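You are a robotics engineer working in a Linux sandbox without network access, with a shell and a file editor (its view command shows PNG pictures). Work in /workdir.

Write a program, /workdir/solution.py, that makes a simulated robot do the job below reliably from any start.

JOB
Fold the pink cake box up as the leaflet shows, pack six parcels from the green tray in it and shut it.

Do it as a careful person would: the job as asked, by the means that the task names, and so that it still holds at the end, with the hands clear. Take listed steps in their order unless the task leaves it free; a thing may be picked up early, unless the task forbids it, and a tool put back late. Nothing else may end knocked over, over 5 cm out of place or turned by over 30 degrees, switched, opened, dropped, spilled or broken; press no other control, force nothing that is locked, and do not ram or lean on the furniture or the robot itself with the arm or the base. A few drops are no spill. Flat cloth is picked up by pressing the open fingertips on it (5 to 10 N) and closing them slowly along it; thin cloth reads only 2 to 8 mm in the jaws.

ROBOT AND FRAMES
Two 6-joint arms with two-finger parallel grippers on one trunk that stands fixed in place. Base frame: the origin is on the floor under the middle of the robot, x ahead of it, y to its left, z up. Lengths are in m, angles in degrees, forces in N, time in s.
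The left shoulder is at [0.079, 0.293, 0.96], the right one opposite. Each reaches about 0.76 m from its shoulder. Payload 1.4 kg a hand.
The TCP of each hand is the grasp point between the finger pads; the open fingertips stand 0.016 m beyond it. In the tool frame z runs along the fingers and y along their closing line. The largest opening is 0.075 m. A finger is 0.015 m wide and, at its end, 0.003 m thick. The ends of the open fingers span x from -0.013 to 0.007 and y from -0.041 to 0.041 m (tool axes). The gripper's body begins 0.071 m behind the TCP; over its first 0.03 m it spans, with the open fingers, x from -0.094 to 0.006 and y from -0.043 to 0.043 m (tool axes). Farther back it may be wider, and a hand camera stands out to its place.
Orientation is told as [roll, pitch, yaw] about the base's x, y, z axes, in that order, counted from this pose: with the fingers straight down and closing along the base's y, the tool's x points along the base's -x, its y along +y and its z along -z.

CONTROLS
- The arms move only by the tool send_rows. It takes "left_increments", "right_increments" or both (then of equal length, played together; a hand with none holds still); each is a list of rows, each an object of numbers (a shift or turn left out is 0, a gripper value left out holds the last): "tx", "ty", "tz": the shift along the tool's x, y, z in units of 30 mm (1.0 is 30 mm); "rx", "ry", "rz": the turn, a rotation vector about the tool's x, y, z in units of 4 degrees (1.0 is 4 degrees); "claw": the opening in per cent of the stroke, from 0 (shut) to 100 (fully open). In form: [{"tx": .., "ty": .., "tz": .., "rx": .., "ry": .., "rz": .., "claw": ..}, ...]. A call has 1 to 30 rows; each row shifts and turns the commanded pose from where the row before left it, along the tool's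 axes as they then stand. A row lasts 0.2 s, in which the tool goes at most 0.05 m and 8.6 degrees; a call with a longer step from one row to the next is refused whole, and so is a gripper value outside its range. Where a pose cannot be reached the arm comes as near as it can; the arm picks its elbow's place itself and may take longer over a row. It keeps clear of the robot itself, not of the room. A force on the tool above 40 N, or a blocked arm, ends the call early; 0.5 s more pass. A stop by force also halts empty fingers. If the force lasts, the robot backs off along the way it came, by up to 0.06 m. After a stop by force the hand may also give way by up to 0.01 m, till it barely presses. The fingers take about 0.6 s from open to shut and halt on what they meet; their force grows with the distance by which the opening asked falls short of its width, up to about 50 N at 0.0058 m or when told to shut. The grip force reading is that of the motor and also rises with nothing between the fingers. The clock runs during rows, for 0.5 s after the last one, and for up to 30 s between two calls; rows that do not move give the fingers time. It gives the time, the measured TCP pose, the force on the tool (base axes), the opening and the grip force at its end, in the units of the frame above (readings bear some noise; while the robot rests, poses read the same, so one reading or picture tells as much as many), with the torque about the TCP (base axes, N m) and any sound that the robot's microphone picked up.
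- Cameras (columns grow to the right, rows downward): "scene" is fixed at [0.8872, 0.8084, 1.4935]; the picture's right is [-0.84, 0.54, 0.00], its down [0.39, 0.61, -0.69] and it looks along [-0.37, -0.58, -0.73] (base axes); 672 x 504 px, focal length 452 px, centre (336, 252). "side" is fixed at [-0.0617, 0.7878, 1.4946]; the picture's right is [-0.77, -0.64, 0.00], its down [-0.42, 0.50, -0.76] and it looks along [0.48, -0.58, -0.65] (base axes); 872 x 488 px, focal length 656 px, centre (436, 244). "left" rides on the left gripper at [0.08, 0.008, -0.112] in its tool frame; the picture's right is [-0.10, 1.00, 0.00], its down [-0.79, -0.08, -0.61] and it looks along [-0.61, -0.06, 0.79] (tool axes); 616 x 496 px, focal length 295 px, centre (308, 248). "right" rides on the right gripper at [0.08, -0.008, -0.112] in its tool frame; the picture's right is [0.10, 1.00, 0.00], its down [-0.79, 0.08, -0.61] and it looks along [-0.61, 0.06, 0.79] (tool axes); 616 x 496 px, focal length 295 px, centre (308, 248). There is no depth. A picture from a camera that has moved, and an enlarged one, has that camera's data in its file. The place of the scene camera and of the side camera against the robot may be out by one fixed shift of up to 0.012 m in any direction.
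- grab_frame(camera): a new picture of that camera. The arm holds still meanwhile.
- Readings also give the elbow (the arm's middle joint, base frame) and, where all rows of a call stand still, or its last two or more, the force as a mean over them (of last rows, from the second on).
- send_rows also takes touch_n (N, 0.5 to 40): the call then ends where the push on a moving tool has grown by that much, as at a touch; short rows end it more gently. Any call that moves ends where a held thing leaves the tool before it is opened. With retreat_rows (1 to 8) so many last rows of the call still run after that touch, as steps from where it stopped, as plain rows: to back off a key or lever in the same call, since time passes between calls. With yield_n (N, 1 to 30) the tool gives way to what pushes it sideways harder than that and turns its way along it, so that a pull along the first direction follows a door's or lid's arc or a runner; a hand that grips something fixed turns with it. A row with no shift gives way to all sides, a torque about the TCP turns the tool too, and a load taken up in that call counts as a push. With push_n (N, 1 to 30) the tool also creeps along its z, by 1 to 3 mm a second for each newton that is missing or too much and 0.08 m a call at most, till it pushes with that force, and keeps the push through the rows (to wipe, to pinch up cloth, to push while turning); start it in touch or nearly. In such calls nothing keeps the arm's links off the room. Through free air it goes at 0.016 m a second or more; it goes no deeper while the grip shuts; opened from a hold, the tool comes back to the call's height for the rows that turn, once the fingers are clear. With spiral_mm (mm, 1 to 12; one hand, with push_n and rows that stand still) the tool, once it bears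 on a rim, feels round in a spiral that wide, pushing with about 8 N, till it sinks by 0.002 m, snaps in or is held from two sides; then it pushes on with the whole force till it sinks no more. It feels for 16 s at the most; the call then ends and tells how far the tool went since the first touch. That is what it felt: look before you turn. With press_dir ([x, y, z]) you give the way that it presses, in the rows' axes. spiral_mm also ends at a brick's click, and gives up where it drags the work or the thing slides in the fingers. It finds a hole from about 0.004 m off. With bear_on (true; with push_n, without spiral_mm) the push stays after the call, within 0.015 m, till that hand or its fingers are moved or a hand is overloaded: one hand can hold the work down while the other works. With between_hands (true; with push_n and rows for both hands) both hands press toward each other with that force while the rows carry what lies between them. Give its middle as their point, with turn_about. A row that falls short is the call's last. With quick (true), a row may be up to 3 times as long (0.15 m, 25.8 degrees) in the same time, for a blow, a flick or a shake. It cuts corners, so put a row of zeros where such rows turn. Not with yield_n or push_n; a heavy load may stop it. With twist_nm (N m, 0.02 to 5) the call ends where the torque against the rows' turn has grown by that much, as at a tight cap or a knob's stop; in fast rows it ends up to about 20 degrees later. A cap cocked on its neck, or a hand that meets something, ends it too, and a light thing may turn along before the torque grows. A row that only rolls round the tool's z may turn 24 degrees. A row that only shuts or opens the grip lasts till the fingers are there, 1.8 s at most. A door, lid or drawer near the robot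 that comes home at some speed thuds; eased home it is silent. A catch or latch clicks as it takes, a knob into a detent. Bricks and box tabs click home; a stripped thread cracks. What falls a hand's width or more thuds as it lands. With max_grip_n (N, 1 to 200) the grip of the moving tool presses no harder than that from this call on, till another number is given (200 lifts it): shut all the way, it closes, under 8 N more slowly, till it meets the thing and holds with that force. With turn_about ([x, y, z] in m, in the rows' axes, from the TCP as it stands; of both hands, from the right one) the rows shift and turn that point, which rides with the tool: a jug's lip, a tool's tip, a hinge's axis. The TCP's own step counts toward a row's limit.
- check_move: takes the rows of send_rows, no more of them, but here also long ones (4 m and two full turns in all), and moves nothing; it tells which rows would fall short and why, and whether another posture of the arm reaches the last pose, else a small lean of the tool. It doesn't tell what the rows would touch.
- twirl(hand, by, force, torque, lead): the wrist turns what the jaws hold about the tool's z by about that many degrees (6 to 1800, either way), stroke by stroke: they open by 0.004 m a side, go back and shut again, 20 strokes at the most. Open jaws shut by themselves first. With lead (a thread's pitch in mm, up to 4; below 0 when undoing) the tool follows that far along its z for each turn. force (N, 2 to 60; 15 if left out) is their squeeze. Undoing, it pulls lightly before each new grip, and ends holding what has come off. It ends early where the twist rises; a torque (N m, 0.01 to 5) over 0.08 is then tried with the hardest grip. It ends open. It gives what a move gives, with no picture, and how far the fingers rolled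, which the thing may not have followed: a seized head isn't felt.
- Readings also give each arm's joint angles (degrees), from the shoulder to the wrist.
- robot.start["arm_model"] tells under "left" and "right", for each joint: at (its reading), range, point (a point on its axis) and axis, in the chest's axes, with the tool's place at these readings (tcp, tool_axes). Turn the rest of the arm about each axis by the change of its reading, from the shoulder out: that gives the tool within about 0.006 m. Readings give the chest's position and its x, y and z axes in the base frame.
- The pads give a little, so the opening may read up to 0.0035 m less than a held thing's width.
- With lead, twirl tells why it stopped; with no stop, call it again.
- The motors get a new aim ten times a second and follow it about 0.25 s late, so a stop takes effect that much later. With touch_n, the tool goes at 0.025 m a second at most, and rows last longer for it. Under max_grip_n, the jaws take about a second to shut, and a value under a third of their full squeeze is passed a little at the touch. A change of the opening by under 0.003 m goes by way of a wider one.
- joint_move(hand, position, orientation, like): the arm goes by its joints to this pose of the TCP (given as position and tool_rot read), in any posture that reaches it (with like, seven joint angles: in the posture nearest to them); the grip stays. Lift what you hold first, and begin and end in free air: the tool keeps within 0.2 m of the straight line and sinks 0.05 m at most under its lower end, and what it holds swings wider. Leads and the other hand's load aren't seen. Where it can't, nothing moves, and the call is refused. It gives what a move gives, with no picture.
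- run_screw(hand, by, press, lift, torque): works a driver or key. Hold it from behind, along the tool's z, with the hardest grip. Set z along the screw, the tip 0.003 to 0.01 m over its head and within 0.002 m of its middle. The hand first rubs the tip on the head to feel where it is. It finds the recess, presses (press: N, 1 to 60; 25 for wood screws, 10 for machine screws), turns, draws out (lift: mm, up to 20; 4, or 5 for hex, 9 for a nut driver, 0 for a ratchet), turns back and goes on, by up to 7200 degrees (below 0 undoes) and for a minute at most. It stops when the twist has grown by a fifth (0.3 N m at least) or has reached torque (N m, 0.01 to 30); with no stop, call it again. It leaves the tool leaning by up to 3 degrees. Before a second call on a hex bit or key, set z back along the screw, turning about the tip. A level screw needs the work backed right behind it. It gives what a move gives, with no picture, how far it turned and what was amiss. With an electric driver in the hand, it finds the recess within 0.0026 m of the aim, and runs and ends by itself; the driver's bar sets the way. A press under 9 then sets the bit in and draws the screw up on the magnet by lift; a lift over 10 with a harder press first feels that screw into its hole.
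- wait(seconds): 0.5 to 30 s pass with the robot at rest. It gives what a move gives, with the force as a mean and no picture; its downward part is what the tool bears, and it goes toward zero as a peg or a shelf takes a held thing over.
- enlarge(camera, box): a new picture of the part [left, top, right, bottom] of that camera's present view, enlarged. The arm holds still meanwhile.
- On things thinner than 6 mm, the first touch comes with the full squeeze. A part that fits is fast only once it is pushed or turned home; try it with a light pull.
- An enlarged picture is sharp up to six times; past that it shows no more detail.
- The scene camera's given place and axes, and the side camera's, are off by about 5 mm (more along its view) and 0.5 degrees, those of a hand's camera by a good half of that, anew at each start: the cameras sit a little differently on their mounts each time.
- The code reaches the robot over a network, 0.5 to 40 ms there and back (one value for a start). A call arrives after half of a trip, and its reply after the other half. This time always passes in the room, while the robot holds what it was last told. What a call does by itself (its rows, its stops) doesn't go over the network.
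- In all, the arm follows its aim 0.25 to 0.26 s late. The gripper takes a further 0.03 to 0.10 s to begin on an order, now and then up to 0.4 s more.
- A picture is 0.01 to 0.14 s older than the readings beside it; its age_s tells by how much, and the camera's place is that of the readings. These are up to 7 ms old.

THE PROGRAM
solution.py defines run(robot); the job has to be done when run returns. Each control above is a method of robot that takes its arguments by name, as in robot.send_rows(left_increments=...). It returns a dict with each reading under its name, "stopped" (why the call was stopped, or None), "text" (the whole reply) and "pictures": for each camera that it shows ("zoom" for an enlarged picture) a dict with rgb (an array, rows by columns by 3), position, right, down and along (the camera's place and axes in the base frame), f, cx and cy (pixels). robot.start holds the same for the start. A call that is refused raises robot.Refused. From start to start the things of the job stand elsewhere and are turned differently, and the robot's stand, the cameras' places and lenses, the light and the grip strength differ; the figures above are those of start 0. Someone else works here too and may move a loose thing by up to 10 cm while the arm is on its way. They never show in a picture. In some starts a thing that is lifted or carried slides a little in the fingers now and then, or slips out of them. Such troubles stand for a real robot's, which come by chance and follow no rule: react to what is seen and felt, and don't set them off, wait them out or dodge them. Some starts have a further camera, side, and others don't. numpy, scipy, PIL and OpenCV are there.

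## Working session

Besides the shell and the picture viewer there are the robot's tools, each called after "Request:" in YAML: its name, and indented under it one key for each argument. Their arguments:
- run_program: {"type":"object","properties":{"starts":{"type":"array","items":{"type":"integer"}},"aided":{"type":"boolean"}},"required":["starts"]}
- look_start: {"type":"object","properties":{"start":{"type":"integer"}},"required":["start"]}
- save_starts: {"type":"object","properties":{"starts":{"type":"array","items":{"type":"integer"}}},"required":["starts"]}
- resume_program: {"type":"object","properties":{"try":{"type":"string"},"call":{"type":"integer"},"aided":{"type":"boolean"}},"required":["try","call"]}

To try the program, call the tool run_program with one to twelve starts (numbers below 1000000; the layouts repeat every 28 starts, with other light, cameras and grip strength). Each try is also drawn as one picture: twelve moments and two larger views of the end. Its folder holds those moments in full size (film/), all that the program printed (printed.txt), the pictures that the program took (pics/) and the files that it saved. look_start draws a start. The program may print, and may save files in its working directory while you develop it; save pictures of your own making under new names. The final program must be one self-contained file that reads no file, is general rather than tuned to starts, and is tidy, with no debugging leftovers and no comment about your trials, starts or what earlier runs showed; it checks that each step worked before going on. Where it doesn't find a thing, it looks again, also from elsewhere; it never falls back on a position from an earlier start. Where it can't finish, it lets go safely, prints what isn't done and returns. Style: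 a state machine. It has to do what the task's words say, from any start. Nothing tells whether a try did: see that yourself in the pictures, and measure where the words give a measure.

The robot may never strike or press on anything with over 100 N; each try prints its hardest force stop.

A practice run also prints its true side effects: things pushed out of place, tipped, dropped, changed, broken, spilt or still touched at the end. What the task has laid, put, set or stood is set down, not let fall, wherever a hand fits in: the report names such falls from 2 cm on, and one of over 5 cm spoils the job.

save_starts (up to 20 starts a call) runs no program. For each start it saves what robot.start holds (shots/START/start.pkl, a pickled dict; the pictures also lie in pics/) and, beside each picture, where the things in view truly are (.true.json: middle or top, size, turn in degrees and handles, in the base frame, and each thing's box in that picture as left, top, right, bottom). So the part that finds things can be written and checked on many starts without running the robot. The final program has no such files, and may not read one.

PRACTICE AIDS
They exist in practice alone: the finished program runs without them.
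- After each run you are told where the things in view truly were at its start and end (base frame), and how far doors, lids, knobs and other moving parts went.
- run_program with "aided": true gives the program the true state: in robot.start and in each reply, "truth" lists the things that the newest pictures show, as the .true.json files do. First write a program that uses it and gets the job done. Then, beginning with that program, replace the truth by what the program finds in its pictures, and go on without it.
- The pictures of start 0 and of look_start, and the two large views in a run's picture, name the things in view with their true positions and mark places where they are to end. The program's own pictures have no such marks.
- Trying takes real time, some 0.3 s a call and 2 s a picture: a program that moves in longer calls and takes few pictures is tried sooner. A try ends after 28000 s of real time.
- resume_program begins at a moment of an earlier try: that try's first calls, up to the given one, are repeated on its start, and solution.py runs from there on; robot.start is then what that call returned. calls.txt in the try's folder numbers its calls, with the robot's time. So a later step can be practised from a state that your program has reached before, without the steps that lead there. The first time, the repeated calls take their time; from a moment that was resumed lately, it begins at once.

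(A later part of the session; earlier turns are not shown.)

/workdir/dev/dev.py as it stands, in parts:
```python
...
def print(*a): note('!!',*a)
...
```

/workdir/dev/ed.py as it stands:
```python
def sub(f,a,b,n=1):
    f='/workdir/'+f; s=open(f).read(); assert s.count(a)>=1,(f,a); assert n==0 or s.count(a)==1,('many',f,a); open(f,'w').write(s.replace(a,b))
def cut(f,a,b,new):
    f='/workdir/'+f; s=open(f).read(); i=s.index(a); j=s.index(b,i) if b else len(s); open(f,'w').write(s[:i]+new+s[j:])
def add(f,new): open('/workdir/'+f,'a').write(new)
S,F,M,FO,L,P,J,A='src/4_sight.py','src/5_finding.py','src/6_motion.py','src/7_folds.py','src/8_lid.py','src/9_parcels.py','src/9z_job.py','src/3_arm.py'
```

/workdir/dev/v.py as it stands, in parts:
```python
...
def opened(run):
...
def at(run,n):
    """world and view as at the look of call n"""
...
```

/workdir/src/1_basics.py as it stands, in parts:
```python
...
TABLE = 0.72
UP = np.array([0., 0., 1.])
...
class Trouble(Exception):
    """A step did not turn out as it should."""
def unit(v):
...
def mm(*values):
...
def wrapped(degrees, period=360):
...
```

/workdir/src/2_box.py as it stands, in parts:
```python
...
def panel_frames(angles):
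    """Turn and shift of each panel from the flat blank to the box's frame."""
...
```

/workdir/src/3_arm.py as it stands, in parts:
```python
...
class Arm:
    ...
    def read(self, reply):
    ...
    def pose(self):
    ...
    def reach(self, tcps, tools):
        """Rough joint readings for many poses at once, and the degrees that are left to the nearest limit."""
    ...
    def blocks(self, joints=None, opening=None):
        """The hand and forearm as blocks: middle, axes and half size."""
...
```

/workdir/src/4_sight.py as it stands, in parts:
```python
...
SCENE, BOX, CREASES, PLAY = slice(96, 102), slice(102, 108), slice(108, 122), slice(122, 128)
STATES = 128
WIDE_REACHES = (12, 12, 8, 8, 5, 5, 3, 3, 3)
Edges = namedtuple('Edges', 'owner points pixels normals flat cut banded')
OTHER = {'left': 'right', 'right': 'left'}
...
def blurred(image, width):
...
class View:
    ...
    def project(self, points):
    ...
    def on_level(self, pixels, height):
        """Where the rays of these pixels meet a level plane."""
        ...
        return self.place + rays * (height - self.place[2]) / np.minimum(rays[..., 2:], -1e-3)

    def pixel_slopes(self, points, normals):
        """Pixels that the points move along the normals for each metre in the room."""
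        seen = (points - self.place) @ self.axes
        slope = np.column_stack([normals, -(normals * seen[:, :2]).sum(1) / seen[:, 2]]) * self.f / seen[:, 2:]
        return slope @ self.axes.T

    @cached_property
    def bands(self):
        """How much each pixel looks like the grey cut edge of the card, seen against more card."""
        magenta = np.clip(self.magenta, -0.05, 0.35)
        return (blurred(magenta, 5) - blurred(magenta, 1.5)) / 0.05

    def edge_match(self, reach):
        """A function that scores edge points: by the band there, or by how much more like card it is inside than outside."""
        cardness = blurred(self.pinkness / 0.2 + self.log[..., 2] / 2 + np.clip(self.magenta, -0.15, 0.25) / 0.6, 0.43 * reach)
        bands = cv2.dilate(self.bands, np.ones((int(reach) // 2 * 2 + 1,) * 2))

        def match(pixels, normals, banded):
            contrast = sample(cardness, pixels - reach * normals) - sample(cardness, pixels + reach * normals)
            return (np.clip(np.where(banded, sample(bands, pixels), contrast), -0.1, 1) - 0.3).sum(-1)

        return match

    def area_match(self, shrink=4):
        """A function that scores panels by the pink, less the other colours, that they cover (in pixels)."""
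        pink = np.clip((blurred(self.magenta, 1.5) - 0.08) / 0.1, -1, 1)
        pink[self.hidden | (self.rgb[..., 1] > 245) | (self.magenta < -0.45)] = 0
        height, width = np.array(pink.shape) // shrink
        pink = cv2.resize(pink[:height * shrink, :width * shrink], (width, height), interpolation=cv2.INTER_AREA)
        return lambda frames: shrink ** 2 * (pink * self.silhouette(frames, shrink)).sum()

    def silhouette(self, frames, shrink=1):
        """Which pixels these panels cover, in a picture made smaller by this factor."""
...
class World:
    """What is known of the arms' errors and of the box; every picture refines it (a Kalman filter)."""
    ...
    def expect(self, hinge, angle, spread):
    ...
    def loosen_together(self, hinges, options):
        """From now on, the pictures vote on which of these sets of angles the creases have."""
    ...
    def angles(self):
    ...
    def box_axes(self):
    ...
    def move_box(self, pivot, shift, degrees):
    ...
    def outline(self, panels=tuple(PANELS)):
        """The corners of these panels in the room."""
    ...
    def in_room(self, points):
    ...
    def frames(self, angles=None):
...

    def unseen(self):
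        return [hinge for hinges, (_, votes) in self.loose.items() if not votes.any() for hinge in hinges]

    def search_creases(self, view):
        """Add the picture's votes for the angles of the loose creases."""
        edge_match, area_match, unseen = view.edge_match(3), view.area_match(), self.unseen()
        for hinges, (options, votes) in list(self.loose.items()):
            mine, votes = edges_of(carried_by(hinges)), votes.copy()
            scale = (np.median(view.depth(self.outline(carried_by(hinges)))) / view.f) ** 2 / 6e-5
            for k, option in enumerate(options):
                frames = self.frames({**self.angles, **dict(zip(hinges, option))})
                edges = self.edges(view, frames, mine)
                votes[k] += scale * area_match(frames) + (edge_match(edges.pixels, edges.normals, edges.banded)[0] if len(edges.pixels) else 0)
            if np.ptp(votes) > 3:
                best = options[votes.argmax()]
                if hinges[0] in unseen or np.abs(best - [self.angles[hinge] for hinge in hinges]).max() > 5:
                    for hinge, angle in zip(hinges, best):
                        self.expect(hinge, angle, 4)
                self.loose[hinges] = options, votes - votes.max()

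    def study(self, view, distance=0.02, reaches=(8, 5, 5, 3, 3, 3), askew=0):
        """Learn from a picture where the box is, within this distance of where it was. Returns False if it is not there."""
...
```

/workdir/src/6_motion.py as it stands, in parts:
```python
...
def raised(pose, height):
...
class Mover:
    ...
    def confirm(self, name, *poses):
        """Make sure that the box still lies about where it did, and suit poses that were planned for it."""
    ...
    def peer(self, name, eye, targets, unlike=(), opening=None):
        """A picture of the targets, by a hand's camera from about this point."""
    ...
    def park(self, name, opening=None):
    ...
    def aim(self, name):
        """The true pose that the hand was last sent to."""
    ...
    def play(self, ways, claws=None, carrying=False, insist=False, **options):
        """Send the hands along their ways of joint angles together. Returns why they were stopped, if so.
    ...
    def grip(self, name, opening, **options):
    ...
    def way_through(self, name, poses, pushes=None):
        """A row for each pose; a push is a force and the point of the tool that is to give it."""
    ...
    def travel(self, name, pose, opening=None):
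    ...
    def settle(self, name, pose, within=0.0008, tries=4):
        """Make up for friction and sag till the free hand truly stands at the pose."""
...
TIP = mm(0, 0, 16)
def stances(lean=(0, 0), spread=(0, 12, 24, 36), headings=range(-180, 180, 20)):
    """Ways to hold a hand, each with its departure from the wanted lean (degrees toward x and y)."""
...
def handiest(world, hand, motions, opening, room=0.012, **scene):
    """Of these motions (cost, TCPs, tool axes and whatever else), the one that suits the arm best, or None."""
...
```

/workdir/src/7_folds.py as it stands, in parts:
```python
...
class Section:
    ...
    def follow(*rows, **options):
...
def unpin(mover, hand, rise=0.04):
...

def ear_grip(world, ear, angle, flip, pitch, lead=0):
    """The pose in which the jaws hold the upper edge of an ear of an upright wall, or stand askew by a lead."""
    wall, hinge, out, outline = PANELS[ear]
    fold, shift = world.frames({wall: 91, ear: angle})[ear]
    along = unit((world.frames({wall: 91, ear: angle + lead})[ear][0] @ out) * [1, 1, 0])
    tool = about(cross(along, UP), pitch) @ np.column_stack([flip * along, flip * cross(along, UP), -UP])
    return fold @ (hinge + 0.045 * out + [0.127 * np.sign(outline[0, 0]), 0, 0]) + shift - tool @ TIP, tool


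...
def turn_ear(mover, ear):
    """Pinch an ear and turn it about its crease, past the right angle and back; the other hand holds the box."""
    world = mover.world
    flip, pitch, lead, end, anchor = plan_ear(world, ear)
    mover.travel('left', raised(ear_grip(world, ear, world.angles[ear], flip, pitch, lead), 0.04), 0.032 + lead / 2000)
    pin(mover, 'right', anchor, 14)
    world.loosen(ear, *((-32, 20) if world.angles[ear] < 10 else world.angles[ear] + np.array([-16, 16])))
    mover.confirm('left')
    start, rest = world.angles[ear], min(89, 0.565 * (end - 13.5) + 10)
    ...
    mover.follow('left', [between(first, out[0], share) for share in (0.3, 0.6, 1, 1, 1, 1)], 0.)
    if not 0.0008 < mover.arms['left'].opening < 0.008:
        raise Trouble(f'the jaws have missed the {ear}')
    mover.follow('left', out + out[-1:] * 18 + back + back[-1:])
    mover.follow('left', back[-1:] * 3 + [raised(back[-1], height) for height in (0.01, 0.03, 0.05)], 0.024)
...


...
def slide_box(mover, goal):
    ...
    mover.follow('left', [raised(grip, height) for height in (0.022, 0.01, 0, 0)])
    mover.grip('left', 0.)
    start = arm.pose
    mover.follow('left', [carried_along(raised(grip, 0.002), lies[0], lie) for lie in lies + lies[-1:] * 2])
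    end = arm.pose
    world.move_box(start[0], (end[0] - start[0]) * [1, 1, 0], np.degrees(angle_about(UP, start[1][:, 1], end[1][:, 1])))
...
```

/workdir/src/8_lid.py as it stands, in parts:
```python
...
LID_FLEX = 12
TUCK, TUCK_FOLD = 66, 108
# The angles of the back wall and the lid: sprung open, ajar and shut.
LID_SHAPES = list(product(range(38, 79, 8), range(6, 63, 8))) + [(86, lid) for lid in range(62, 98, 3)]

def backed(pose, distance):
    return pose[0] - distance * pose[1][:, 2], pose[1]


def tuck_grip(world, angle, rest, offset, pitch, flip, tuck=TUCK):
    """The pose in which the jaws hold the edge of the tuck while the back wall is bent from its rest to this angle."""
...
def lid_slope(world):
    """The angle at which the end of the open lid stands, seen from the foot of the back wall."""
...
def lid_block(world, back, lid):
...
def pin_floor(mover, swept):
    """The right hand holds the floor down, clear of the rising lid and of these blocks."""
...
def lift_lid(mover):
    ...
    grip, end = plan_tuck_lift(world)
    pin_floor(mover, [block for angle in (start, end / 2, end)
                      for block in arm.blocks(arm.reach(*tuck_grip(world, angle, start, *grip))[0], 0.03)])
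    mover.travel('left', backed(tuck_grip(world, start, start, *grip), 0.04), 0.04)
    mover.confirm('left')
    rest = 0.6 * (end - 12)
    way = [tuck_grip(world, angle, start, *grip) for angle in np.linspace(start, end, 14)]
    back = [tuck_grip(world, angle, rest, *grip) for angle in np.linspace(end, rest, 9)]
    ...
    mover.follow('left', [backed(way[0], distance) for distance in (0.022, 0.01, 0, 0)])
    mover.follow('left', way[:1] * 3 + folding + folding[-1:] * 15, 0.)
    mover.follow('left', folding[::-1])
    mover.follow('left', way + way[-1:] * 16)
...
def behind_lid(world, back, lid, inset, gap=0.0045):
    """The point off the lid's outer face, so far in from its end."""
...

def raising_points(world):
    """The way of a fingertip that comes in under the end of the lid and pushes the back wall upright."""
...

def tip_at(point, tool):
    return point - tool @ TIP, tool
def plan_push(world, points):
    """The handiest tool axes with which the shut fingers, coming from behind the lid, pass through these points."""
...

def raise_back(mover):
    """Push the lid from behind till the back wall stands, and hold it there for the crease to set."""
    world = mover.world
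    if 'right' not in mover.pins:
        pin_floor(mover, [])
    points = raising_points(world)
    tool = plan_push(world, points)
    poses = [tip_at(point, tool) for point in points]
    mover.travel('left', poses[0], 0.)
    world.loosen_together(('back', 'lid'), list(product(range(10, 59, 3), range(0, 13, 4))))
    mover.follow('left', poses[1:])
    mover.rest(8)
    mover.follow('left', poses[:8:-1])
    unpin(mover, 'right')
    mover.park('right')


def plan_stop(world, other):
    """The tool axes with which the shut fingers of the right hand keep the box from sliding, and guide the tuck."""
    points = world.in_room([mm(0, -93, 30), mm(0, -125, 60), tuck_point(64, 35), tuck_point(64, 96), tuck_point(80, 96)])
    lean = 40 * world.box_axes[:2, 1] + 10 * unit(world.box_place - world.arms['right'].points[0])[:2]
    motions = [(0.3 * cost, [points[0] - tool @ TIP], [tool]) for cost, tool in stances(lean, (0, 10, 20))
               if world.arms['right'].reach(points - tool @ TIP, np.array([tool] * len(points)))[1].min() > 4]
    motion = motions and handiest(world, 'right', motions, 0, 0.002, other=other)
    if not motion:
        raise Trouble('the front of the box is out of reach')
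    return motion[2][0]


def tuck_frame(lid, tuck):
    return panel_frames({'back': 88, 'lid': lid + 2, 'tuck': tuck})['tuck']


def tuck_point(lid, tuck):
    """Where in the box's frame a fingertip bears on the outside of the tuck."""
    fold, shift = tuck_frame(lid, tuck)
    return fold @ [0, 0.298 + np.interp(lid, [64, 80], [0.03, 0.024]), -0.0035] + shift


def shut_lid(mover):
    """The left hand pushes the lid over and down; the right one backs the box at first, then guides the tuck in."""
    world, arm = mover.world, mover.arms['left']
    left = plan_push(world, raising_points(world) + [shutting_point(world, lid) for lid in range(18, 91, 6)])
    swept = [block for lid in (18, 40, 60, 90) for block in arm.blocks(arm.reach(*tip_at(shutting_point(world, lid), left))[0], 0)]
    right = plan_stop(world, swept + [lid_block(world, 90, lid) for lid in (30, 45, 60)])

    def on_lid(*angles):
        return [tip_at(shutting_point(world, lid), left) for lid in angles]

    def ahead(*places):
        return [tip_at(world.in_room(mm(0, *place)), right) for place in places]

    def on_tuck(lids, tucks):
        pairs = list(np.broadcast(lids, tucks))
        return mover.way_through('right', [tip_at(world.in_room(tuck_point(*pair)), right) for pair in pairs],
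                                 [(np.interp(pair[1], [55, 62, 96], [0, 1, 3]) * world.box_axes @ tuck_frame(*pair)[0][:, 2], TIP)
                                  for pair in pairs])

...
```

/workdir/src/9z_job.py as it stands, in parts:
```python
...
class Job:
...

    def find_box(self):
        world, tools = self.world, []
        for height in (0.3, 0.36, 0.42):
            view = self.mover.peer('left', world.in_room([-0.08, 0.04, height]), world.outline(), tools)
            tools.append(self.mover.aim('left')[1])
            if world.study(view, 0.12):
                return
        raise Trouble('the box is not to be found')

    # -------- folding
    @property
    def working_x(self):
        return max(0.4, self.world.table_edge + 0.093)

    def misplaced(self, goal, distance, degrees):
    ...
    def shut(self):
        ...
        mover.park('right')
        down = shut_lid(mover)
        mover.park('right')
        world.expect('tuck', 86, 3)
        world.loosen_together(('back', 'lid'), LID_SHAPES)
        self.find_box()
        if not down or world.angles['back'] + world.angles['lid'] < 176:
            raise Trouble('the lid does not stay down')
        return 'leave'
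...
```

```bash
cd /workdir && cat > /tmp/e.py <<'E'
exec(open('/workdir/dev/ed.py').read())
sub(FO,"""    if not 0.0008 < mover.arms['left'].opening < 0.008:
        raise Trouble(f'the jaws have missed the {ear}')
""","""    check_pinch(mover, ear)
""")
sub(FO,"def ear_grip(world","""def check_pinch(mover, panel):
    if not 0.0008 < mover.arms['left'].opening < 0.0042:
        raise Trouble(f'the jaws have missed the {panel}')


def ear_grip(world""")
sub(FO,"""    mover.grip('left', 0.)
    start = arm.pose
""","""    mover.grip('left', 0.)
    check_pinch(mover, 'near wall')
    start = arm.pose
""")
sub(L,"TUCK, TUCK_FOLD = 66, 108","TUCK, TUCK_FOLD = 66, 118")
cut(L,"# The angles of the back wall","\n\ndef backed","""# The angles of the back wall, the lid and its tuck: sprung open, ajar and shut.
LID_SHAPES = list(product(range(38, 79, 8), range(6, 63, 8), [50])) + [(87, lid, 86) for lid in range(65, 98, 3)]
""")
sub(L,"""    pin_floor(mover, [block for angle in (start, end / 2, end)
                      for block in arm.blocks(arm.reach(*tuck_grip(world, angle, start, *grip))[0], 0.03)])
    mover.travel('left', backed(tuck_grip(world, start, start, *grip), 0.04), 0.04)
""","""    mover.travel('left', backed(tuck_grip(world, start, start, *grip), 0.04), 0.04)
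    pin_floor(mover, [block for angle in (start, end / 2, end)
                      for block in arm.blocks(arm.reach(*tuck_grip(world, angle, start, *grip))[0], 0.03)])
""")
sub(L,"""    mover.follow('left', way[:1] * 3 + folding + folding[-1:] * 15, 0.)
""","""    mover.grip('left', 0.)
    check_pinch(mover, 'tuck')
    mover.follow('left', folding + folding[-1:] * 15)
""")
cut(L,"def raising_points","def tip_at",'''def pushing_point(world, back, lid):
    """Where a fingertip pushes the lid: near its end at first, later toward its middle, to leave room for the other hand."""
    inset = np.interp(back, [20, 50, 90], [0.024, 0.033, 0.023]) + np.interp(lid, [14, 30, 60], [0, 0.017, 0.072])
    return behind_lid(world, back, lid, inset)


def raising_points(world):
    """The way of a fingertip that comes in behind the end of the lid and pushes the back wall upright, and the lid's last angle."""
    bent = np.clip(world.angles['lid'] - 8, 0, 44)
    rest = min(lid_slope(world) - 0.77 * bent, 55)
    low = max(rest - 11, 3.5)
    points = [behind_lid(world, angle, bent, inset) for angle, inset in ((rest, -0.05), (low, -0.03), (low, -0.005), (low, 0.012))]
    points += list(np.linspace(points[-1], pushing_point(world, low, bent), 2 + int(bent / 15))[1:-1])
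    return points + [pushing_point(world, angle, bent + np.clip(0.5 * (angle - rest), 0, LID_FLEX))
                     for angle in np.linspace(low, 91, int((91 - low) / 4.5) + 1)[1:]], bent + LID_FLEX


''')
cut(L,"def raise_back","def plan_stop",'''def raise_back(mover):
    """Push the lid from behind till the back wall stands, and hold it there for the crease to set."""
    world = mover.world
    points, _ = raising_points(world)
    tool = plan_push(world, points)
    mover.travel('left', tip_at(points[0], tool), 0.)
    if 'right' not in mover.pins:
        pin_floor(mover, mover.arms['left'].blocks())
    poses = [tip_at(point, tool) for point in raising_points(world)[0]]
    world.loosen_together(('back', 'lid'), list(product(range(10, 63, 4), range(0, 41, 8))))
    mover.follow('left', poses)
    mover.rest(8)
    mover.follow('left', poses[-2::-1])
    unpin(mover, 'right')
    mover.park('right')


''')
cut(L,"def plan_stop",None,'''def plan_stop(world, other):
    """The tool axes with which the shut fingers of the right hand keep the box from sliding, and guide the tuck."""
    points = world.in_room([mm(0, -93, 30), mm(0, -125, 60), tuck_point(64, 20), tuck_point(64, 108), tuck_point(80, 108)])
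    lean = 40 * world.box_axes[:2, 1] + 10 * unit(world.box_place - world.arms['right'].points[0])[:2]
    motions = [(0.3 * cost, [points[0] - tool @ TIP], [tool]) for cost, tool in stances(lean, (0, 10, 20))
               if world.arms['right'].reach(points - tool @ TIP, np.array([tool] * len(points)))[1].min() > 4]
    motion = motions and handiest(world, 'right', motions, 0, 0.002, other=other)
    if not motion:
        raise Trouble('the front of the box is out of reach')
    return motion[2][0]


def tuck_frame(lid, tuck):
    return panel_frames({'back': 88, 'lid': lid + 2, 'tuck': tuck})['tuck']


def tuck_point(lid, tuck):
    """Where in the box's frame a fingertip bears on the outside of the tuck, above the rim."""
    fold, shift = tuck_frame(lid, tuck)
    return fold @ [0, 0.298 + np.interp(lid, [76, 80], [0.03, 0.02]), -0.0035] + shift


def on_lid(world, tool, *angles):
    return [tip_at(pushing_point(world, 90, lid), tool) for lid in angles]


def tuck_in(mover, depth):
    """The left hand pushes the lid over; the right one backs the box at first, then bends the tuck in to this angle.

    Meanwhile the lid is held between the two fingertips, so that the box does not slide. Returns the left tool's axes.
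    """
    world, arm = mover.world, mover.arms['left']
    points, bent = raising_points(world)
    left = plan_push(world, points + [pushing_point(world, 90, lid) for lid in np.linspace(bent, 90, 13)])
    swept = [block for pose in on_lid(world, left, bent, 60, 90) for block in arm.blocks(arm.reach(*pose)[0], 0)]
    right = plan_stop(world, swept + [lid_block(world, 90, lid) for lid in (30, 45, 60)])

    def ahead(*places):
        return [tip_at(world.in_room(mm(0, *place)), right) for place in places]

    def both(lids, tucks):
        lids, tucks = np.broadcast_arrays(lids, tucks)
        efforts = np.interp(tucks, [55, 100], [0, 1])
        presses = [(-(2 + 5 * effort) * UP - 2 * effort * world.box_axes[:, 1], TIP) for effort in efforts]
        pushes = [(effort * (3.5 * world.box_axes @ tuck_frame(lid, tuck)[0][:, 2] + 1.5 * UP), TIP)
                  for lid, tuck, effort in zip(lids, tucks, efforts)]
        tips = [tip_at(world.in_room(tuck_point(*pair)), right) for pair in zip(lids, tucks)]
        mover.play({'left': mover.way_through('left', on_lid(world, left, *lids), presses),
                    'right': mover.way_through('right', tips, pushes)})

    mover.travel('left', tip_at(points[0], left), 0.)
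    mover.travel('right', *ahead((-115, 60)), 0.)
    mover.confirm('right')
    mover.follow('right', ahead((-113, 45), (-110, 32), (-103, 30), (-97, 30), (-93, 30), (-93, 30)))
    mover.settle('right', *ahead((-93, 30)), 0.002, 2)
    world.move_box(world.box_place, -0.004 * world.box_axes[:, 1], 0)
    points, bent = raising_points(world)
    world.loosen_together(('back', 'lid', 'tuck'), LID_SHAPES)
    mover.follow('left', [tip_at(point, left) for point in points])
    mover.follow('left', on_lid(world, left, *np.arange(min(bent + 5, 55), 56, 5), 55))
    mover.follow('right', ahead((-105, 35), (-125, 50), (-132, 80), (-130, 110), (-115, 135)))
    mover.follow('left', on_lid(world, left, 60, 64, 64), None, [(-2 * UP, TIP)])
    for tucks in ((5, 20, 32, 44, 55), (62, 70, 78), (85, 92, 98), (depth, depth)):
        both(64, tucks)
    for lids in ((66, 68, 70), (72, 74, 76), (78, 80, 80)):
        both(lids, depth)
    mover.follow('right', ahead((-82, 60), (-100, 66), (-120, 75), (-145, 90)))
    return left


def press_lid(mover, tool, start):
    """Press the lid home from this angle; if it goes down, hold it there for its creases to set."""
    world, arm = mover.world, mover.arms['left']
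    home, = on_lid(world, tool, 90)
    mover.follow('left', on_lid(world, tool, *np.arange(start, 90, 2), 90, 90), None, [(-6 * UP, TIP)])
    if arm.pose[0][2] < home[0][2] - 0.001:
        mover.follow('left', [home] * 3, None, [(-9 * UP, TIP)])
        mover.rest(10)
    mover.follow('left', [raised(home, height) for height in (0, 0.005, 0.01, 0.02, 0.04, 0.07, 0.1, 0.13)])


def shut_lid(mover, depth):
    world = mover.world
    if world.angles['back'] + world.angles['lid'] < 160:
        return press_lid(mover, tuck_in(mover, depth), 82)
    tool = plan_push(world, [pushing_point(world, 90, lid) for lid in (60, 90)])
    mover.travel('left', raised(*on_lid(world, tool, 72), 0.02), 0.)
    press_lid(mover, tool, 72)
''')
sub(J,"""        down = shut_lid(mover)
        mover.park('right')
        world.expect('tuck', 86, 3)
        world.loosen_together(('back', 'lid'), LID_SHAPES)
        self.find_box()
        if not down or world.angles['back'] + world.angles['lid'] < 176:
""","""        shut_lid(mover, 112 if self.setbacks['shut'] else 105)
        mover.park('right')
        world.loosen_together(('back', 'lid', 'tuck'), LID_SHAPES)
        self.find_box()
        if world.angles['back'] + world.angles['lid'] < 176:
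""")
E
python3 /tmp/e.py; grep -n "expect\|loosen" src/8_lid.py; grep -n "shutting_point\|raising_points\|TRUNK\b\|way_to" dev/*.py | cut -c1-120; for s in 2 26 3; do grep "see " runs/071_start$s/log.txt | grep "back\|shut" | tail -7| cut -c1-200; done
```

```text
66:    world.expect('tuck', TUCK, 5)
67:    world.loosen_together(('back', 'lid'), list(product(range(0, 31, 2), range(0, 13, 4))))
127:    world.loosen_together(('back', 'lid'), list(product(range(10, 63, 4), range(0, 41, 8))))
192:    world.loosen_together(('back', 'lid', 'tuck'), LID_SHAPES)
dev/e20.py:16:    n=len(raising_points(w)); poses=plan_push(w,raising_points(w)+shutting_points(w)); print(poses[0][1].T
dev/e21.py:3:    n=len(raising_points(w)); poses=plan_push(w,raising_points(w)+shutting_points(w)); R=poses[0][1]
dev/e22.py:4:    n=len(raising_points(w)); poses=plan_push(w,raising_points(w)+shutting_points(w)); R=poses[0][1]
dev/e22.py:7:    w.state[BOX][3:]-=0.004*w.box_axes[:,1]; poses=plan_push(w,raising_points(w)+shutting_points(w)); R=pos
dev/e23.py:3:    def pts(): return raising_points(w)+[behind_lid(w,90,x,np.interp(x,[12,30,60],[.03,.04,.095])) for x in
dev/e23.py:4:    n=len(raising_points(w)); poses=plan_push(w,pts()); R=poses[0][1]
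dev/feas.py:36:    pts=raising_points(w)+[behind_lid(w,90,t,np.interp(t,[12,30,60],[.03,.04,.095])) for t in (18,24,30,3
dev/t1.py:3:w.expect('back',18,3); print(plan_push(w,raising_points(w))[0])
dev/x.py:52:    def pts(): return raising_points(w)+[behind_lid(w,90,x,np.interp(x,[12,30,60],[.03,.04,.095])) for x in 
dev/x.py:53:    n=len(raising_points(w)); poses=plan_push(w,pts()); R=poses[0][1]
919   see r shut_lid 0.72,0.73/192  d [-1  2  0] e [-2  8  1]
840   see r shut_lid 0.80,0.80/173  d [-4  2  0] e [-9  5  0]
850   see r shut_lid 0.48,0.48/148  d [-3  2  0] e [-15   1   0]
879   see r shut_lid 0.67,0.67/131  d [-2 -1  0] e [-14   0   0] bac=80 lid=16
911   see r shut_lid 0.71,0.71/185  d [ 0 -1  0] e [-13   0   0] bac=47 lid=54
940   see r shut_lid 0.33,0.41/139 BAD d [0 0 0] e [-19  20  -1] bac=59 lid=56
950   see r shut_lid 0.34,0.47/127  d [  6 -10   1] e [-12   6   0] bac=62 lid=36
981   see r shut_lid 0.65,0.65/178  d [ 1  4 -1] e [-14   5  -1] bac=44 lid=50
```

```bash
cd /workdir && cat > /tmp/e.py <<'E'
exec(open('/workdir/dev/ed.py').read())
sub(L,"mm(0, -125, 60), tuck_point(64, 20), tuck_point(64, 108), tuck_point(80, 108)])","mm(0, -125, 50), mm(0, -120, 135), tuck_point(64, 108), tuck_point(82, 108)])")
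sub(L,"np.interp(lid, [76, 80], [0.03, 0.02])","np.interp(lid, [76, 82], [0.03, 0.015])")
sub(L,"(72, 74, 76), (78, 80, 80)):","(72, 74, 76), (78, 80, 82, 82)):")
sub(L,'''def press_lid(mover, tool, start):
    """Press the lid home from this angle; if it goes down, hold it there for its creases to set."""''','''def press_lid(mover, tool, start, allowance):
    """Press the lid home from this angle; if it goes down, within the allowance, hold it there for its creases to set."""''')
sub(L,"home[0][2] - 0.001:","home[0][2] + allowance:")
sub(L,"tuck_in(mover, depth), 82)","tuck_in(mover, depth), 84, -0.001)")
sub(L,"press_lid(mover, tool, 72)","press_lid(mover, tool, 72, 0.004)")
sub(S,'''    def area_match(self, shrink=4):
        """A function that scores panels by the pink, less the other colours, that they cover (in pixels)."""
        pink = np.clip((blurred(self.magenta, 1.5) - 0.08) / 0.1, -1, 1)
        pink[self.hidden | (self.rgb[..., 1] > 245) | (self.magenta < -0.45)] = 0
        height, width = np.array(pink.shape) // shrink
        pink = cv2.resize(pink[:height * shrink, :width * shrink], (width, height), interpolation=cv2.INTER_AREA)
        return lambda frames: shrink ** 2 * (pink * self.silhouette(frames, shrink)).sum()
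''','''    @cached_property
    def pink(self):
        """A coarse picture: 1 where it is pink, -1 for other colours, and 0 where the box may be hidden."""
        pink = np.clip((blurred(self.magenta, 1.5) - 0.08) / 0.1, -1, 1)
        pink[self.hidden | (self.rgb[..., 1] > 245) | (self.magenta < -0.45)] = 0
        height, width = np.array(pink.shape) // COARSE
        return cv2.resize(pink[:height * COARSE, :width * COARSE], (width, height), interpolation=cv2.INTER_AREA)

    def area_match(self, frames):
        """The pink, less the other colours, that these panels cover (in pixels)."""
        return COARSE ** 2 * (self.pink * self.silhouette(frames, COARSE)).sum()
''')
sub(S,"STATES = 128\n","STATES = 128\nCOARSE = 4\n")
sub(S,"edge_match, area_match, unseen = view.edge_match(3), view.area_match(), self.unseen()","edge_match, unseen = view.edge_match(3), self.unseen()")
sub(S,"scale * area_match(frames)","scale * view.area_match(frames)")
sub(S,"    def unseen(self):",'''    def search_table(self, view, margin=40):
        """Of all places and turns of the box, take those in which it covers the most pink in a picture from afar."""
        pink = np.pad(view.pink, margin)
        for yaws in (range(-180, 180, 12), range(-16, 17, 4), range(-6, 7, 2)):
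            start, pixel, found = self.box_lie, view.project(self.box_place), []
            for yaw in yaws:
                self.box_lie = start + [0, 0, yaw]
                scores = cv2.matchTemplate(pink, view.silhouette(self.frames(), COARSE).astype(np.float32), cv2.TM_CCORR)
                _, score, _, corner = cv2.minMaxLoc(scores)
                found.append((score, *view.on_level(pixel + COARSE * (np.array(corner) - margin), TABLE)[:2], wrapped(start[2] + yaw)))
            self.box_lie = max(found)[1:]

    def unseen(self):''')
cut(J,"    def find_box(self):","    # -------- folding",'''    def find_box(self):
        """Look where the box was; if it is not there, where the scene camera shows the most pink."""
        world, mover, tools = self.world, self.mover, []
        for height in (0.3, 0.36, 0.33, 0.42):
            view = mover.peer('left', world.in_room([-0.08, 0.04, height]), world.outline(), tools)
            tools.append(mover.aim('left')[1])
            if world.study(view, 0.12):
                return
            if len(tools) == 2:
                mover.park('left')
                world.search_table(mover.view('scene'))
        raise Trouble('the box is not to be found')

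''')
E
python3 /tmp/e.py; ./build.py; cat > /tmp/q.py <<'E'
__name__='x'
exec(open('/workdir/dev/v.py').read())
import functools; opened=functools.cache(opened)
rng=np.random.default_rng(0)
for run in ('071_start2','071_start26','071_start8'):
  d,st,log,L=opened(run); ns=[l['n'] for l in L if l['cam']=='scene'][1::4]
  out=[]
  for n in ns:
    w,v,e=at(run,n); w.state[:]=[x for x in log if x['n']>n][0]['state']; lie=w.box_lie; w.box_lie=lie+rng.uniform(-1,1,3)*[.08,.08,90]
    t=time.process_time(); w.search_table(v); out.append('%d:%s'%(n,((w.box_lie-lie)*[1e3,1e3,1]).round().astype(int)))
  print(run,*out,'%.1fs'%(time.process_time()-t))
E
timeout 200 python3 /tmp/q.py; head -c 600 dev/lib.py
```

```text
071_start2 51:[ 1  0 -1] 108:[11  4  2] 170:[10  3  2] 238:[ 63  83 172] 328:[  2 -85   3] 484:[-66  54 -29] 542:[-20  38  -7] 600:[-22   4  -2] 658:[ 18 -21   3] 0.1s
071_start26 51:[ 75 126 177] 109:[6 4 0] 187:[0 0 0] 363:[  12  199 -166] 429:[ 3 -5  0] 488:[ 1 -3  0] 546:[-5  1 -2] 0.1s
071_start8 51:[  -9  145 -184] 129:[13 81  7] 294:[0 0 1] 400:[ 0  0 -1] 452:[ 2 -3  0] 526:[-3 -1 -1] 583:[ 1 -6  0] 0.1s
import glob,pickle,sys,time
for _f in sorted(glob.glob('/workdir/src/*.py')): exec(compile(open(_f).read(),_f,'exec'))
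np.set_printoptions(suppress=True,linewidth=200,precision=2)
def save(n,im): cv2.imwrite(n,im[...,::-1])
def overlay(w,v):
    im=v.rgb.copy(); E=w.edges(v,w.frames())
    for u,b in zip(E.pixels,E.banded): cv2.circle(im,(int(u[0]),int(u[1])),1,(0,255,255) if b else (0,0,255),-1)
    cs,_=cv2.findContours(v.hidden.astype('u1'),cv2.RETR_LIST,cv2.CHAIN_APPROX_SIMPLE); cv2.drawContours(im,cs,-1,(0,255,0),1)
    return im
def grid(ims,n=3,size=None):
    size=size or ims[0].shape[
```

```bash
cd /workdir && sed -i 's/for yaws in (range(-180, 180, 12), range(-16/for yaws in (range(-84, 85, 12), range(-16/; s/"""Of all places and turns of the box, take those/"""Of all places and likely turns of the box, take those/' src/4_sight.py; for s in 6 8 12; do echo == $s; awk '/STATE lid_flaps/{p=1} /STATE back/{p=0} p' runs/071_start$s/log.txt | grep -v "STOP\| see s " | cut -c1-130 | head -42; done
```

```text
== 6
356 STATE lid_flaps t=603 [414 228  -9] nea=90 far=89 rim=86 inn=93 fro=89 nfe=90 ffe=90 nbe=87
359   see l nip 0.99/88  d [0 1 0] e [1 0 0]
368   see l look_across 0.49,0.97/120  d [-5  3  1] e [-2  2  0] nw=16(16)
372   see l nip 0.99/92  d [-1  0  0] e [-1  0  0] nw=15(16)
382   see l look_across 0.54,0.99/105  d [ 6 -2 -1] e [ 3 -1  1] nw=38(38)
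386   see l nip 0.99/97  d [0 2 0] e [1 2 1] nw=39(38)
398   see l look_across 0.12,0.36/114 BAD d [0 0 0] e [-7 15  5] nw=71(42)
398 !! Trying to fold the lid's flaps: the box is not where it was
398 STATE recover t=670 [413 230  -9] nea=90 nw=42 nbe=87 fbe=88
401   see l find_box 0.13,0.94/386  d [  7 -16  -5] e [ 0 -1  0] nw=43
401 STATE lid_flaps t=675 [420 214 -14] nea=90 rim=86 inn=93 fro=89 nfe=90 nbe=87 fbe=88
404   see l slide_box 0.83,0.83/139  d [1 1 0] e [1 0 0] nw=43
411   see l slide_box 0.88/143  d [ 0 -1  0] e [0 0 0] nw=43
415   see l nip 0.97/95  d [0 2 0] e [0 2 0] nw=43(42)
422 !! Trying to fold the lid's flaps: the left hand cannot reach [0.39 0.46 0.74]
422 STATE recover t=711 [400 221  -9] nea=90 nw=148 nbe=87 fbe=88
427   see l find_box 0.32,0.96/346  d [ 7 -3 -5] e [ 1 -1  0] nw=87
427 STATE lid_flaps t=718 [407 218 -13] nea=90 rim=86 inn=93 fro=89 nfe=90 nbe=87 fbe=88
430   see l slide_box 0.85/148  d [0 1 0] e [ 1 -1  0] nw=95
437   see l slide_box 0.87/152  d [0 0 0] e [1 0 1] nw=95
441   see l nip 0.95/78  d [1 1 0] e [1 1 1] nw=87(87)
452   see l look_across 0.97/116  d [-2  1  1] e [1 1 0] nw=93(94)
456   see l nip 0.88/83  d [ 1 -1  0] e [ 0 -1  0]
465   see l look_across 0.82,0.82/103  d [-1 -1  0] e [-1 -3  0] fw=30(27)
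469   see l nip 0.93/91  d [1 1 0] e [ 1 -1  0] fw=29(27)
480   see l look_across 0.86/87  d [0 2 0] e [1 1 0] fw=88(85)
484   see l nip 0.88/89  d [ 0 -1  0] e [ 0 -1  0] fw=87(85)
496   see l look_across 0.88/122  d [3 1 0] e [ 0 -1  0] fw=94(93)
500   see l nip 0.82,0.82/131  d [1 0 0] e [0 0 1]
509   see l look_across 0.88/263  d [ 2 -1  0] e [2 0 1] tuc=28(28)
513   see l nip 0.81,0.91/118  d [-1 -1  0] e [-1 -2  0] tuc=31(28)
524   see l look_across 0.76,0.98/146  d [ 1 -8  0] e [ 0 -2  0] tuc=38(37)
528   see l nip 0.85/172  d [0 0 0] e [ 0 -1  0] tuc=39(37)
540   see l look_across 0.96/226  d [ 1 -4  0] e [1 0 1] tuc=59(57)
== 8
365 STATE lid_flaps t=618 [456 263  -7] nea=89 far=89 rim=87 inn=92 fro=89 nfe=90 ffe=90 fbe=89
368   see l slide_box 0.74,0.74/149  d [1 1 0] e [7 1 0]
375   see l slide_box 0.78,0.78/146  d [1 0 0] e [5 0 0]
378   see l nip 0.92/97  d [0 1 0] e [5 0 0]
386   see l look_across 0.93/127  d [0 4 1] e [8 2 1] nw=1(0)
390   see l nip 0.93/91  d [0 0 0] e [6 0 0] nw=0(0)
399   see l look_across 0.91/129  d [0 1 1] e [7 2 0] nw=1(0)
403   see l nip 0.91/94  d [ 0 -1  0] e [ 5  1 -1] nw=0(0)
412   see l look_across 0.90/131  d [-1  0  1] e [7 0 0] nw=1(1)
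416   see l nip 0.84/94  d [ 0 -1  0] e [5 0 0] nw=1(1)
425   see l look_across 0.86/124  d [3 2 1] e [10  2  0] nw=3(2)
429   see l nip 0.30,0.90/86  d [-10   0   2] e [4 1 0] nw=1(2)
438   see l look_across 0.95/129  d [0 1 1] e [6 1 0] nw=4(3)
442   see l nip 0.90/94  d [ 0 -1  0] e [6 0 0] nw=3(3)
451   see l look_across 0.97/132  d [1 0 0] e [5 1 0] nw=34(30)
455   see l nip 0.70,0.70/97  d [0 4 0] e [5 5 0] nw=32(30)
466   see l look_across 0.85/108  d [-1 -6  0] e [ 5 -1  0] nw=66(66)
470   see l nip 0.78,0.78/137  d [-1  0  0] e [5 0 0] nw=65(66)
478 !! Trying to fold the lid's flaps: the left hand cannot reach [0.42 0.45 0.74]
478 STATE recover t=777 [435 245  -8] nea=90 nw=151 nbe=88 fbe=89
483   see l find_box 0.52,0.91/342  d [10 -5 -4] e [ 6 -1  0] nw=88
483 STATE lid_flaps t=785 [445 240 -12] nea=90 rim=87 inn=92 fro=89 nfe=90 nbe=88 fbe=89
486   see l nip 0.91/106  d [2 3 0] e [8 2 0]
495   see l look_across 0.90/188  d [-2  2  0] e [6 3 0] fw=10(10)
499   see l nip 0.72,0.70/112  d [ 2 -2  0] e [7 0 0] fw=9(10)
510   see l look_across 0.63,0.64/98  d [0 1 0] e [7 1 0] fw=8(14)
514   see l nip 0.79,0.79/114  d [ 1 -2  0] e [ 7 -1  0] fw=13(14)
525   see l look_across 0.74,0.76/99  d [0 3 0] e [7 3 0] fw=61(58)
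529   see l nip 0.84,0.85/103  d [1 0 0] e [7 3 0] fw=61(58)
540   see l look_across 0.55,0.58/132  d [ 0 -3 -1] e [ 5 -2  0] fw=88(92)
544   see l nip 0.85/107  d [1 1 0] e [6 1 0]
552   see l look_across 0.95/171  d [0 3 0] e [5 1 0] tuc=19(15)
556   see l nip 0.91/103  d [ 0 -1  0] e [6 0 0] tuc=18(15)
567   see l look_across 0.94/116  d [0 1 0] e [ 5 -1  0] tuc=29(31)
571   see l nip 0.94/108  d [ 0 -1  0] e [ 5 -1  0] tuc=30(31)
582   see l look_across 0.95/113  d [2 1 0] e [ 6 -2 -1] tuc=50(52)
== 12
400 STATE lid_flaps t=680 [407 228  -9] nea=89 far=90 rim=86 inn=94 fro=89 nfe=90 ffe=90 nbe=88
403   see l nip 0.94/89  d [0 0 0] e [-8  0  1]
412   see l look_across 0.97/120  d [-4  3  1] e [-10   3   0] nw=19(16)
416   see l nip 0.80,0.90/96  d [-2 -1  0] e [-11   0   0] nw=26(16)
423 OUT OF REACH nip<fold_flap<lid_flaps
424 !! Trying to fold the lid's flaps: the hand has not come free of the near wing flap
424 STATE recover t=713 [403 228  -9] nea=89 nw=36 nbe=88 fbe=87
429   see l find_box 0.51,0.95/358  d [11 -1 -3] e [-9 -1  0] nw=37
429 STATE lid_flaps t=721 [413 228 -12] nea=89 rim=86 inn=94 fro=89 nfe=90 nbe=88 fbe=87
432   see l nip 0.95/100  d [0 3 0] e [-9  2  1] nw=37(36)
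443   see l look_across 0.28,0.61/114  d [  8 -14  -3] e [-7 -2  2] nw=54(34)
447   see l nip 0.88/97  d [-2  3 -1] e [-10   1   0] nw=36(34)
450   see l nip 0.97/98  d [0 1 0] e [-9  2  0] nw=35(34)
462   see l look_across 0.25,0.44/110  d [ 18 -18  -1] e [ 1 -5  3] nw=48(28)
466   see l nip 0.70,0.63/98  d [-6  0 -2] e [-5 -5  2] nw=34(28)
469   see l nip 0.91/99  d [-7  5 -2] e [-12   0   0] nw=32(28)
480   see l look_across 0.94/109  d [0 1 0] e [-11   1   0] nw=75(75)
484   see l nip 0.90/101  d [0 2 0] e [-10   2   0] nw=75(75)
497   see l look_across 0.02,0.98/116  d [15  7 -1] e [-10   2   0] nw=95(94)
501   see l slide_box 0.87/180  d [ 0 -2  0] e [-10  -1   0] ffe=82(90)
508   see l slide_box 0.83,0.81/226  d [2 1 0] e [-10   1   1] ffe=82(90)
511   see l nip 0.93/82  d [ 0 -2 -1] e [-10  -1   0]
520   see l look_across 0.93/137  d [5 1 0] e [-9 -1  0] fw=11(9)
524   see l nip 0.95/84  d [0 0 0] e [-9  1  0] fw=9(9)
534   see l look_across 1.00/106  d [1 1 0] e [-10   1   1] fw=9(10)
538   see l nip 0.98/84  d [ 0 -1  0] e [-9  0  1] fw=9(10)
549   see l look_across 0.98/106  d [3 2 0] e [-10   1   0] fw=12(12)
553   see l nip 0.92/86  d [ 0 -1  0] e [-9  0  0] fw=11(12)
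563   see l look_across 0.90/103  d [ 2  2 -1] e [-11   2   1] fw=21(14)
567   see l nip 0.93/87  d [ 1 -1  0] e [-9  0  1] fw=13(14)
577   see l look_across 0.95/101  d [1 2 0] e [-10   1   0] fw=17(14)
581   see l nip 0.96/94  d [ 0 -1  0] e [-10   0   0] fw=14(14)
592   see l look_across 0.99/103  d [ 2  1 -1] e [-11   0   0] fw=17(15)
596   see l nip 0.92/90  d [ 0 -1  0] e [-10  -1   0] fw=14(15)
607   see l look_across 0.95/102  d [0 0 0] e [-9 -1  0] fw=36(27)
611   see l nip 0.92/96  d [ 1 -2  0] e [-9 -1  0] fw=30(27)
622   see l look_across 0.97/89  d [0 2 0] e [-10   1   0] fw=84(84)
626   see l nip 0.94/93  d [ 0 -1  0] e [-10   0   0] fw=83(84)
638   see l look_across 0.95/120  d [0 0 0] e [-10   0   1] fw=92(92)
642   see l slide_box 0.87/166  d [ 0 -2  0] e [-10  -1   1]
650   see l slide_box 0.77,0.78/199  d [0 4 1] e [-10   1   1] ffe=82(90)
653   see l nip 0.64,0.64/129  d [ 0 -1 -1] e [-11   0   0]
```

```bash
cd /workdir && timeout 100 python3 dev/v.py 071_start8 379 384 nw | cut -c1-150; timeout 100 python3 dev/v.py 071_start8 443 448 nw | cut -c1-150; echo; timeout 100 python3 dev/v.py 071_start12 539 546 fw | cut -c1-150;timeout 100 python3 dev/v.py 071_start12 597 604 fw | cut -c1-150; echo; timeout 100 python3 dev/v.py 071_start6 387 396 nw | cut -c1-150;  timeout 100 python3 dev/v.py 071_start6 416 422 nw | cut -c1-150; cat > /tmp/q.py <<'E'
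__name__='x'
exec(open('/workdir/dev/v.py').read())
for run,ns in(('071_start6',(417,419,421)),('071_start8',(473,477)),('071_start12',(421,422,423))):
  d,st,log,L=opened(run); w=World(st)
  for e in log:
    if e['n'] in ns and 'left_position' in e['reply']: print(run,e['n'],e['reply']['left_position'],e['reply']['left_joint angles'])
print(np.degrees(w.arms['left'].limits).T)
E
timeout 100 python3 /tmp/q.py
```

```text
379 settle l2 [-135 235 9|-62 236 13] F[-2 -2 2] w73.9/0 box[-5 -1 0 -0] nw=0 
380 nip l4 [-137 234 1|-63 234 4] F[4 -3 20] w73.6/0 box[-5 -1 0 -0] nw=0 
381 nip l5 [-134 233 -0|-67 233 2] F[-2 -3 28] w67.5/10 box[-6 -1 0 1] nw=0 
382 nip l10 [-103 236 32|-61 235 3] F[-1 -1 22] w50.9/0 box[-6 -1 0 1] nw=0 
383 nip l12 [-131 241 78|-59 242 66] F[-0 -1 -1] w73.6/0 box[-8 -0 0 1] nw=0 
384 travel l5 [35 240 90] F[-1 -1 0] w0.0/39 box[-8 -0 0 1] nw=0 
443 settle l2 [-136 237 14|-62 238 17] F[-0 0 1] w74.1/0 box[-6 -1 0 -0] nw=3 
444 settle l2 [-137 235 12|-63 235 15] F[-0 0 1] w74.1/0 box[-6 -1 0 -0] nw=3 
445 nip l4 [-139 233 1|-65 234 3] F[-2 -1 12] w73.9/0 box[-6 -1 0 -0] nw=3 
446 nip l5 [-131 232 -0|-65 232 2] F[-5 -1 22] w65.9/7 box[-6 -1 0 -0] nw=3 
447 nip l10 [-106 234 34|-63 233 3] F[-4 0 19] w52.5/4 box[-6 -1 0 -0] nw=65 
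448 nip l11 [-130 237 79|-57 238 67] F[-0 0 -2] w74.1/0 box[-5 -2 0 -0] nw=30 

539 settle l2 [60 198 17|134 198 18] F[1 1 1] w73.9/0 box[9 1 1 -1] fw=10 
540 settle l2 [63 198 17|136 198 19] F[-7 -2 1] w73.9/0 box[9 1 1 -1] fw=10 
541 nip l4 [61 198 1|135 198 2] F[-5 -1 11] w73.9/0 box[9 1 1 -1] fw=10 
542 nip l5 [60 198 -1|129 199 -0] F[4 2 23] w68.4/8 box[10 1 1 -1] fw=11 
543 nip l7 [55 195 -3|107 196 20] F[-2 1 25] w57.2/0 box[10 1 1 -1] fw=12 
544 nip l6 [56 196 -3|81 197 28] F[-2 1 21] w40.0/0 box[10 2 1 -1] fw=12 
545 nip l [56 195 -3|82 196 28] F[-2 1 20] w40.0/0 box[10 2 1 -1] fw=12 
546 nip l15 [66 201 61|139 202 76] F[1 -0 -1] w74.4/0 box[13 3 1 -1] fw=12 
597 settle l2 [59 219 21|133 219 21] F[2 1 1] w73.9/0 box[9 3 1 0] fw=15 
598 settle l2 [64 221 22|137 221 24] F[-7 -2 1] w73.9/0 box[9 3 1 0] fw=15 
599 nip l4 [59 218 2|133 218 2] F[-0 1 11] w73.9/0 box[9 3 1 0] fw=15 
600 nip l5 [59 219 -1|128 219 -0] F[-0 -0 21] w69.3/8 box[9 3 1 0] fw=16 
601 nip l7 [53 218 -4|108 219 21] F[-0 1 25] w60.5/3 box[9 3 1 0] fw=54 
602 nip l6 [55 219 -4|81 220 27] F[5 1 16] w40.5/0 box[8 2 1 0] fw=27 
603 nip l [56 218 -4|80 219 25] F[3 1 17] w37.8/0 box[8 2 1 0] fw=27 
604 nip l15 [66 222 62|138 223 77] F[1 1 -2] w73.7/0 box[9 3 1 0] fw=27 

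387 settle l2 [-127 236 40|-54 237 40] F[-2 -2 1] w73.7/0 box[-1 -2 0 -1] nw=38 
388 settle l2 [-127 236 40|-53 237 39] F[-2 -2 2] w73.7/0 box[-1 -2 0 -1] nw=38 
389 nip l6 [-128 234 5|-55 234 4] F[-5 -3 21] w73.3/0 box[-1 -2 0 -1] nw=38 
390 nip l7 [-100 234 5|-63 234 3] F[-6 -0 26] w36.9/0 box[0 -3 0 -1] nw=74 
391 nip l8 [-99 237 31|-57 236 3] F[-6 -1 21] w50.2/0 box[0 -3 0 -1] nw=75 
392 nip l8 [-84 236 28|-60 236 5] F[-9 1 19] w33.1/14 box[10 -8 1 -4] nw=65 
393 nip l8 [-75 237 29|-62 236 16] F[-1 -0 29] w18.6/27 box[10 -8 1 -4] nw=79 
394 nip l [-75 237 29|-62 236 16] F[-1 -0 29] w18.6/27 box[10 -8 1 -4] nw=79 
395 nip l16 [-120 240 79|-47 241 67] F[-1 -1 -1] w73.7/0 box[9 -13 1 -5] nw=42 
396 travel l3 [-18 239 89] F[-5 -1 0] w0.0/40 box[9 -13 1 -5] nw=42 
416 settle l2 [-127 234 40|-53 235 40] F[-3 -1 2] w74.1/0 box[0 -2 0 -0] nw=42 
417 nip l6 [-128 235 4|-54 235 4] F[-1 -1 12] w74.1/0 box[0 -2 0 -0] nw=42 
418 nip l7 [-97 235 4|-59 234 3] F[-5 0 23] w37.6/0 box[-1 -1 0 -0] nw=82 
419 nip l8 [-94 238 27|-55 237 2] F[-4 0 20] w46.4/0 box[-1 -1 0 -0] nw=92 
420 nip l8 [-78 238 21|-56 238 2] F[-6 0 15] w29.6/0 box[-1 -1 0 -0] nw=119 
421 nip l8 [-66 238 10|-57 238 2] F[1 3 16] w12.9/0 box[-1 -1 0 -0] nw=148 
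422 nip l [-66 238 10|-57 238 2] F[0 3 15] w12.9/0 box[-1 -1 0 -0] nw=148 
071_start6 417 [0.3423, 0.4655, 0.7381] [-30.3, 34.5, 0.0, 119.7, 19.5, 101.3, 47.5]
071_start6 419 [0.3664, 0.463, 0.7513] [-20.7, 59.6, 0.0, 76.1, 68.0, 117.6, 57.8]
071_start6 421 [0.3813, 0.4612, 0.7428] [-18.3, 74.9, 0.0, 52.6, 86.9, 121.1, 63.6]
071_start8 473 [0.3642, 0.4554, 0.735] [-15.3, 35.3, 0.0, 124.9, 18.1, 100.2, -111.5]
071_start8 477 [0.4023, 0.4508, 0.7407] [-8.6, 74.0, 0.0, 58.9, 87.7, 110.2, -101.8]
071_start12 421 [0.3863, 0.4708, 0.7479] [-14.2, 73.2, 0.0, 57.5, 83.1, 133.4, 65.0]
071_start12 422 [0.3863, 0.4729, 0.7513] [-14.3, 73.3, 0.0, 56.9, 84.0, 134.0, 64.5]
071_start12 423 [0.381, 0.4775, 0.7629] [-14.6, 71.6, 0.0, 58.7, 84.6, 135.5, 63.4]
[[-148.  -88.    2.  -88.    2. -118.]
 [ 173.  118.  175.   88.  178.  118.]]
```

```bash
cd /workdir && cat > dev/nips.py <<'E'
"""nips.py runprefix : true angle before and after every nip"""
__name__='x'
exec(open('/workdir/dev/v.py').read())
import re,collections
out=collections.defaultdict(list)
for d in sorted(glob.glob(f'/workdir/runs/{sys.argv[1]}_start*')):
    cur={}; seq=collections.defaultdict(list)
    for l in open(d+'/log.txt'):
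        if ' see l look_across' in l or ' see l nip' in l:
            for h,e,t in re.findall(r'(nea|far|nw|fw|tuc|inn)=(-?\d+)\((-?\d+)\)',l)[:1]:
                if 'look_across' in l: seq[h].append(t)
    print(d.split('start')[1],' | '.join(h+' '+' '.join(v) for h,v in seq.items()))
E
timeout 100 python3 dev/nips.py 071
```

```text
1 nea 22 29 36 44 85 | far 23 52 87 94
12 nea 23 37 71 87 | far 22 38 73 87 92 | nw 16 34 28 75 94 | fw 9 10 12 14 14 15 27 84 92 | tuc 27 39 59
13 nea 22 52 86 88 | far 21 48 87 | nw 12 14 41 82 90 | fw 28 86 95 | tuc 28 32 54
2 nea 0 12 13 12 17 17 21 26 34 68 87 90 | far 21 30 66 87 | nw 6 31 83 86 95 | fw 13 20 51 92 | tuc 26 26 36 61
23 nea 13 30 74 86 | far 10 25 42 15
24 nea 23 39 74 88 | far 10 24 32 68 87 | nw 7 34 82 89 | fw 23 71 93 | tuc 24 36 56
26 nea 0 1 22 47 83 87 | far 21 34 70 87 | nw 8 9 26 83 87 95 | fw 13 51 89 | tuc 26 36 53
3 nea 12 31 79 87 89 | far 0 0 0 0 0 1 9 16 17 28 61 86 | nw 15 44 89 | fw 26 80 90 | tuc 26 41 60
6 nea 22 32 63 86 89 | far 20 42 72 88 | nw 16 38 42 94 | fw 27 85 93 | tuc 28 37 57
7 nea 21 46 86 91 | far 19 32 70 87
8 nea 21 36 68 86 | far 17 45 87 | nw 0 0 1 2 3 30 66 | fw 10 14 58 92 | tuc 15 31 52
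9 nea 22 58 86 90 | far 21 52 86 | nw 13 38 37 86 96 | fw 7 31 85 94 | tuc 28 36 57
```

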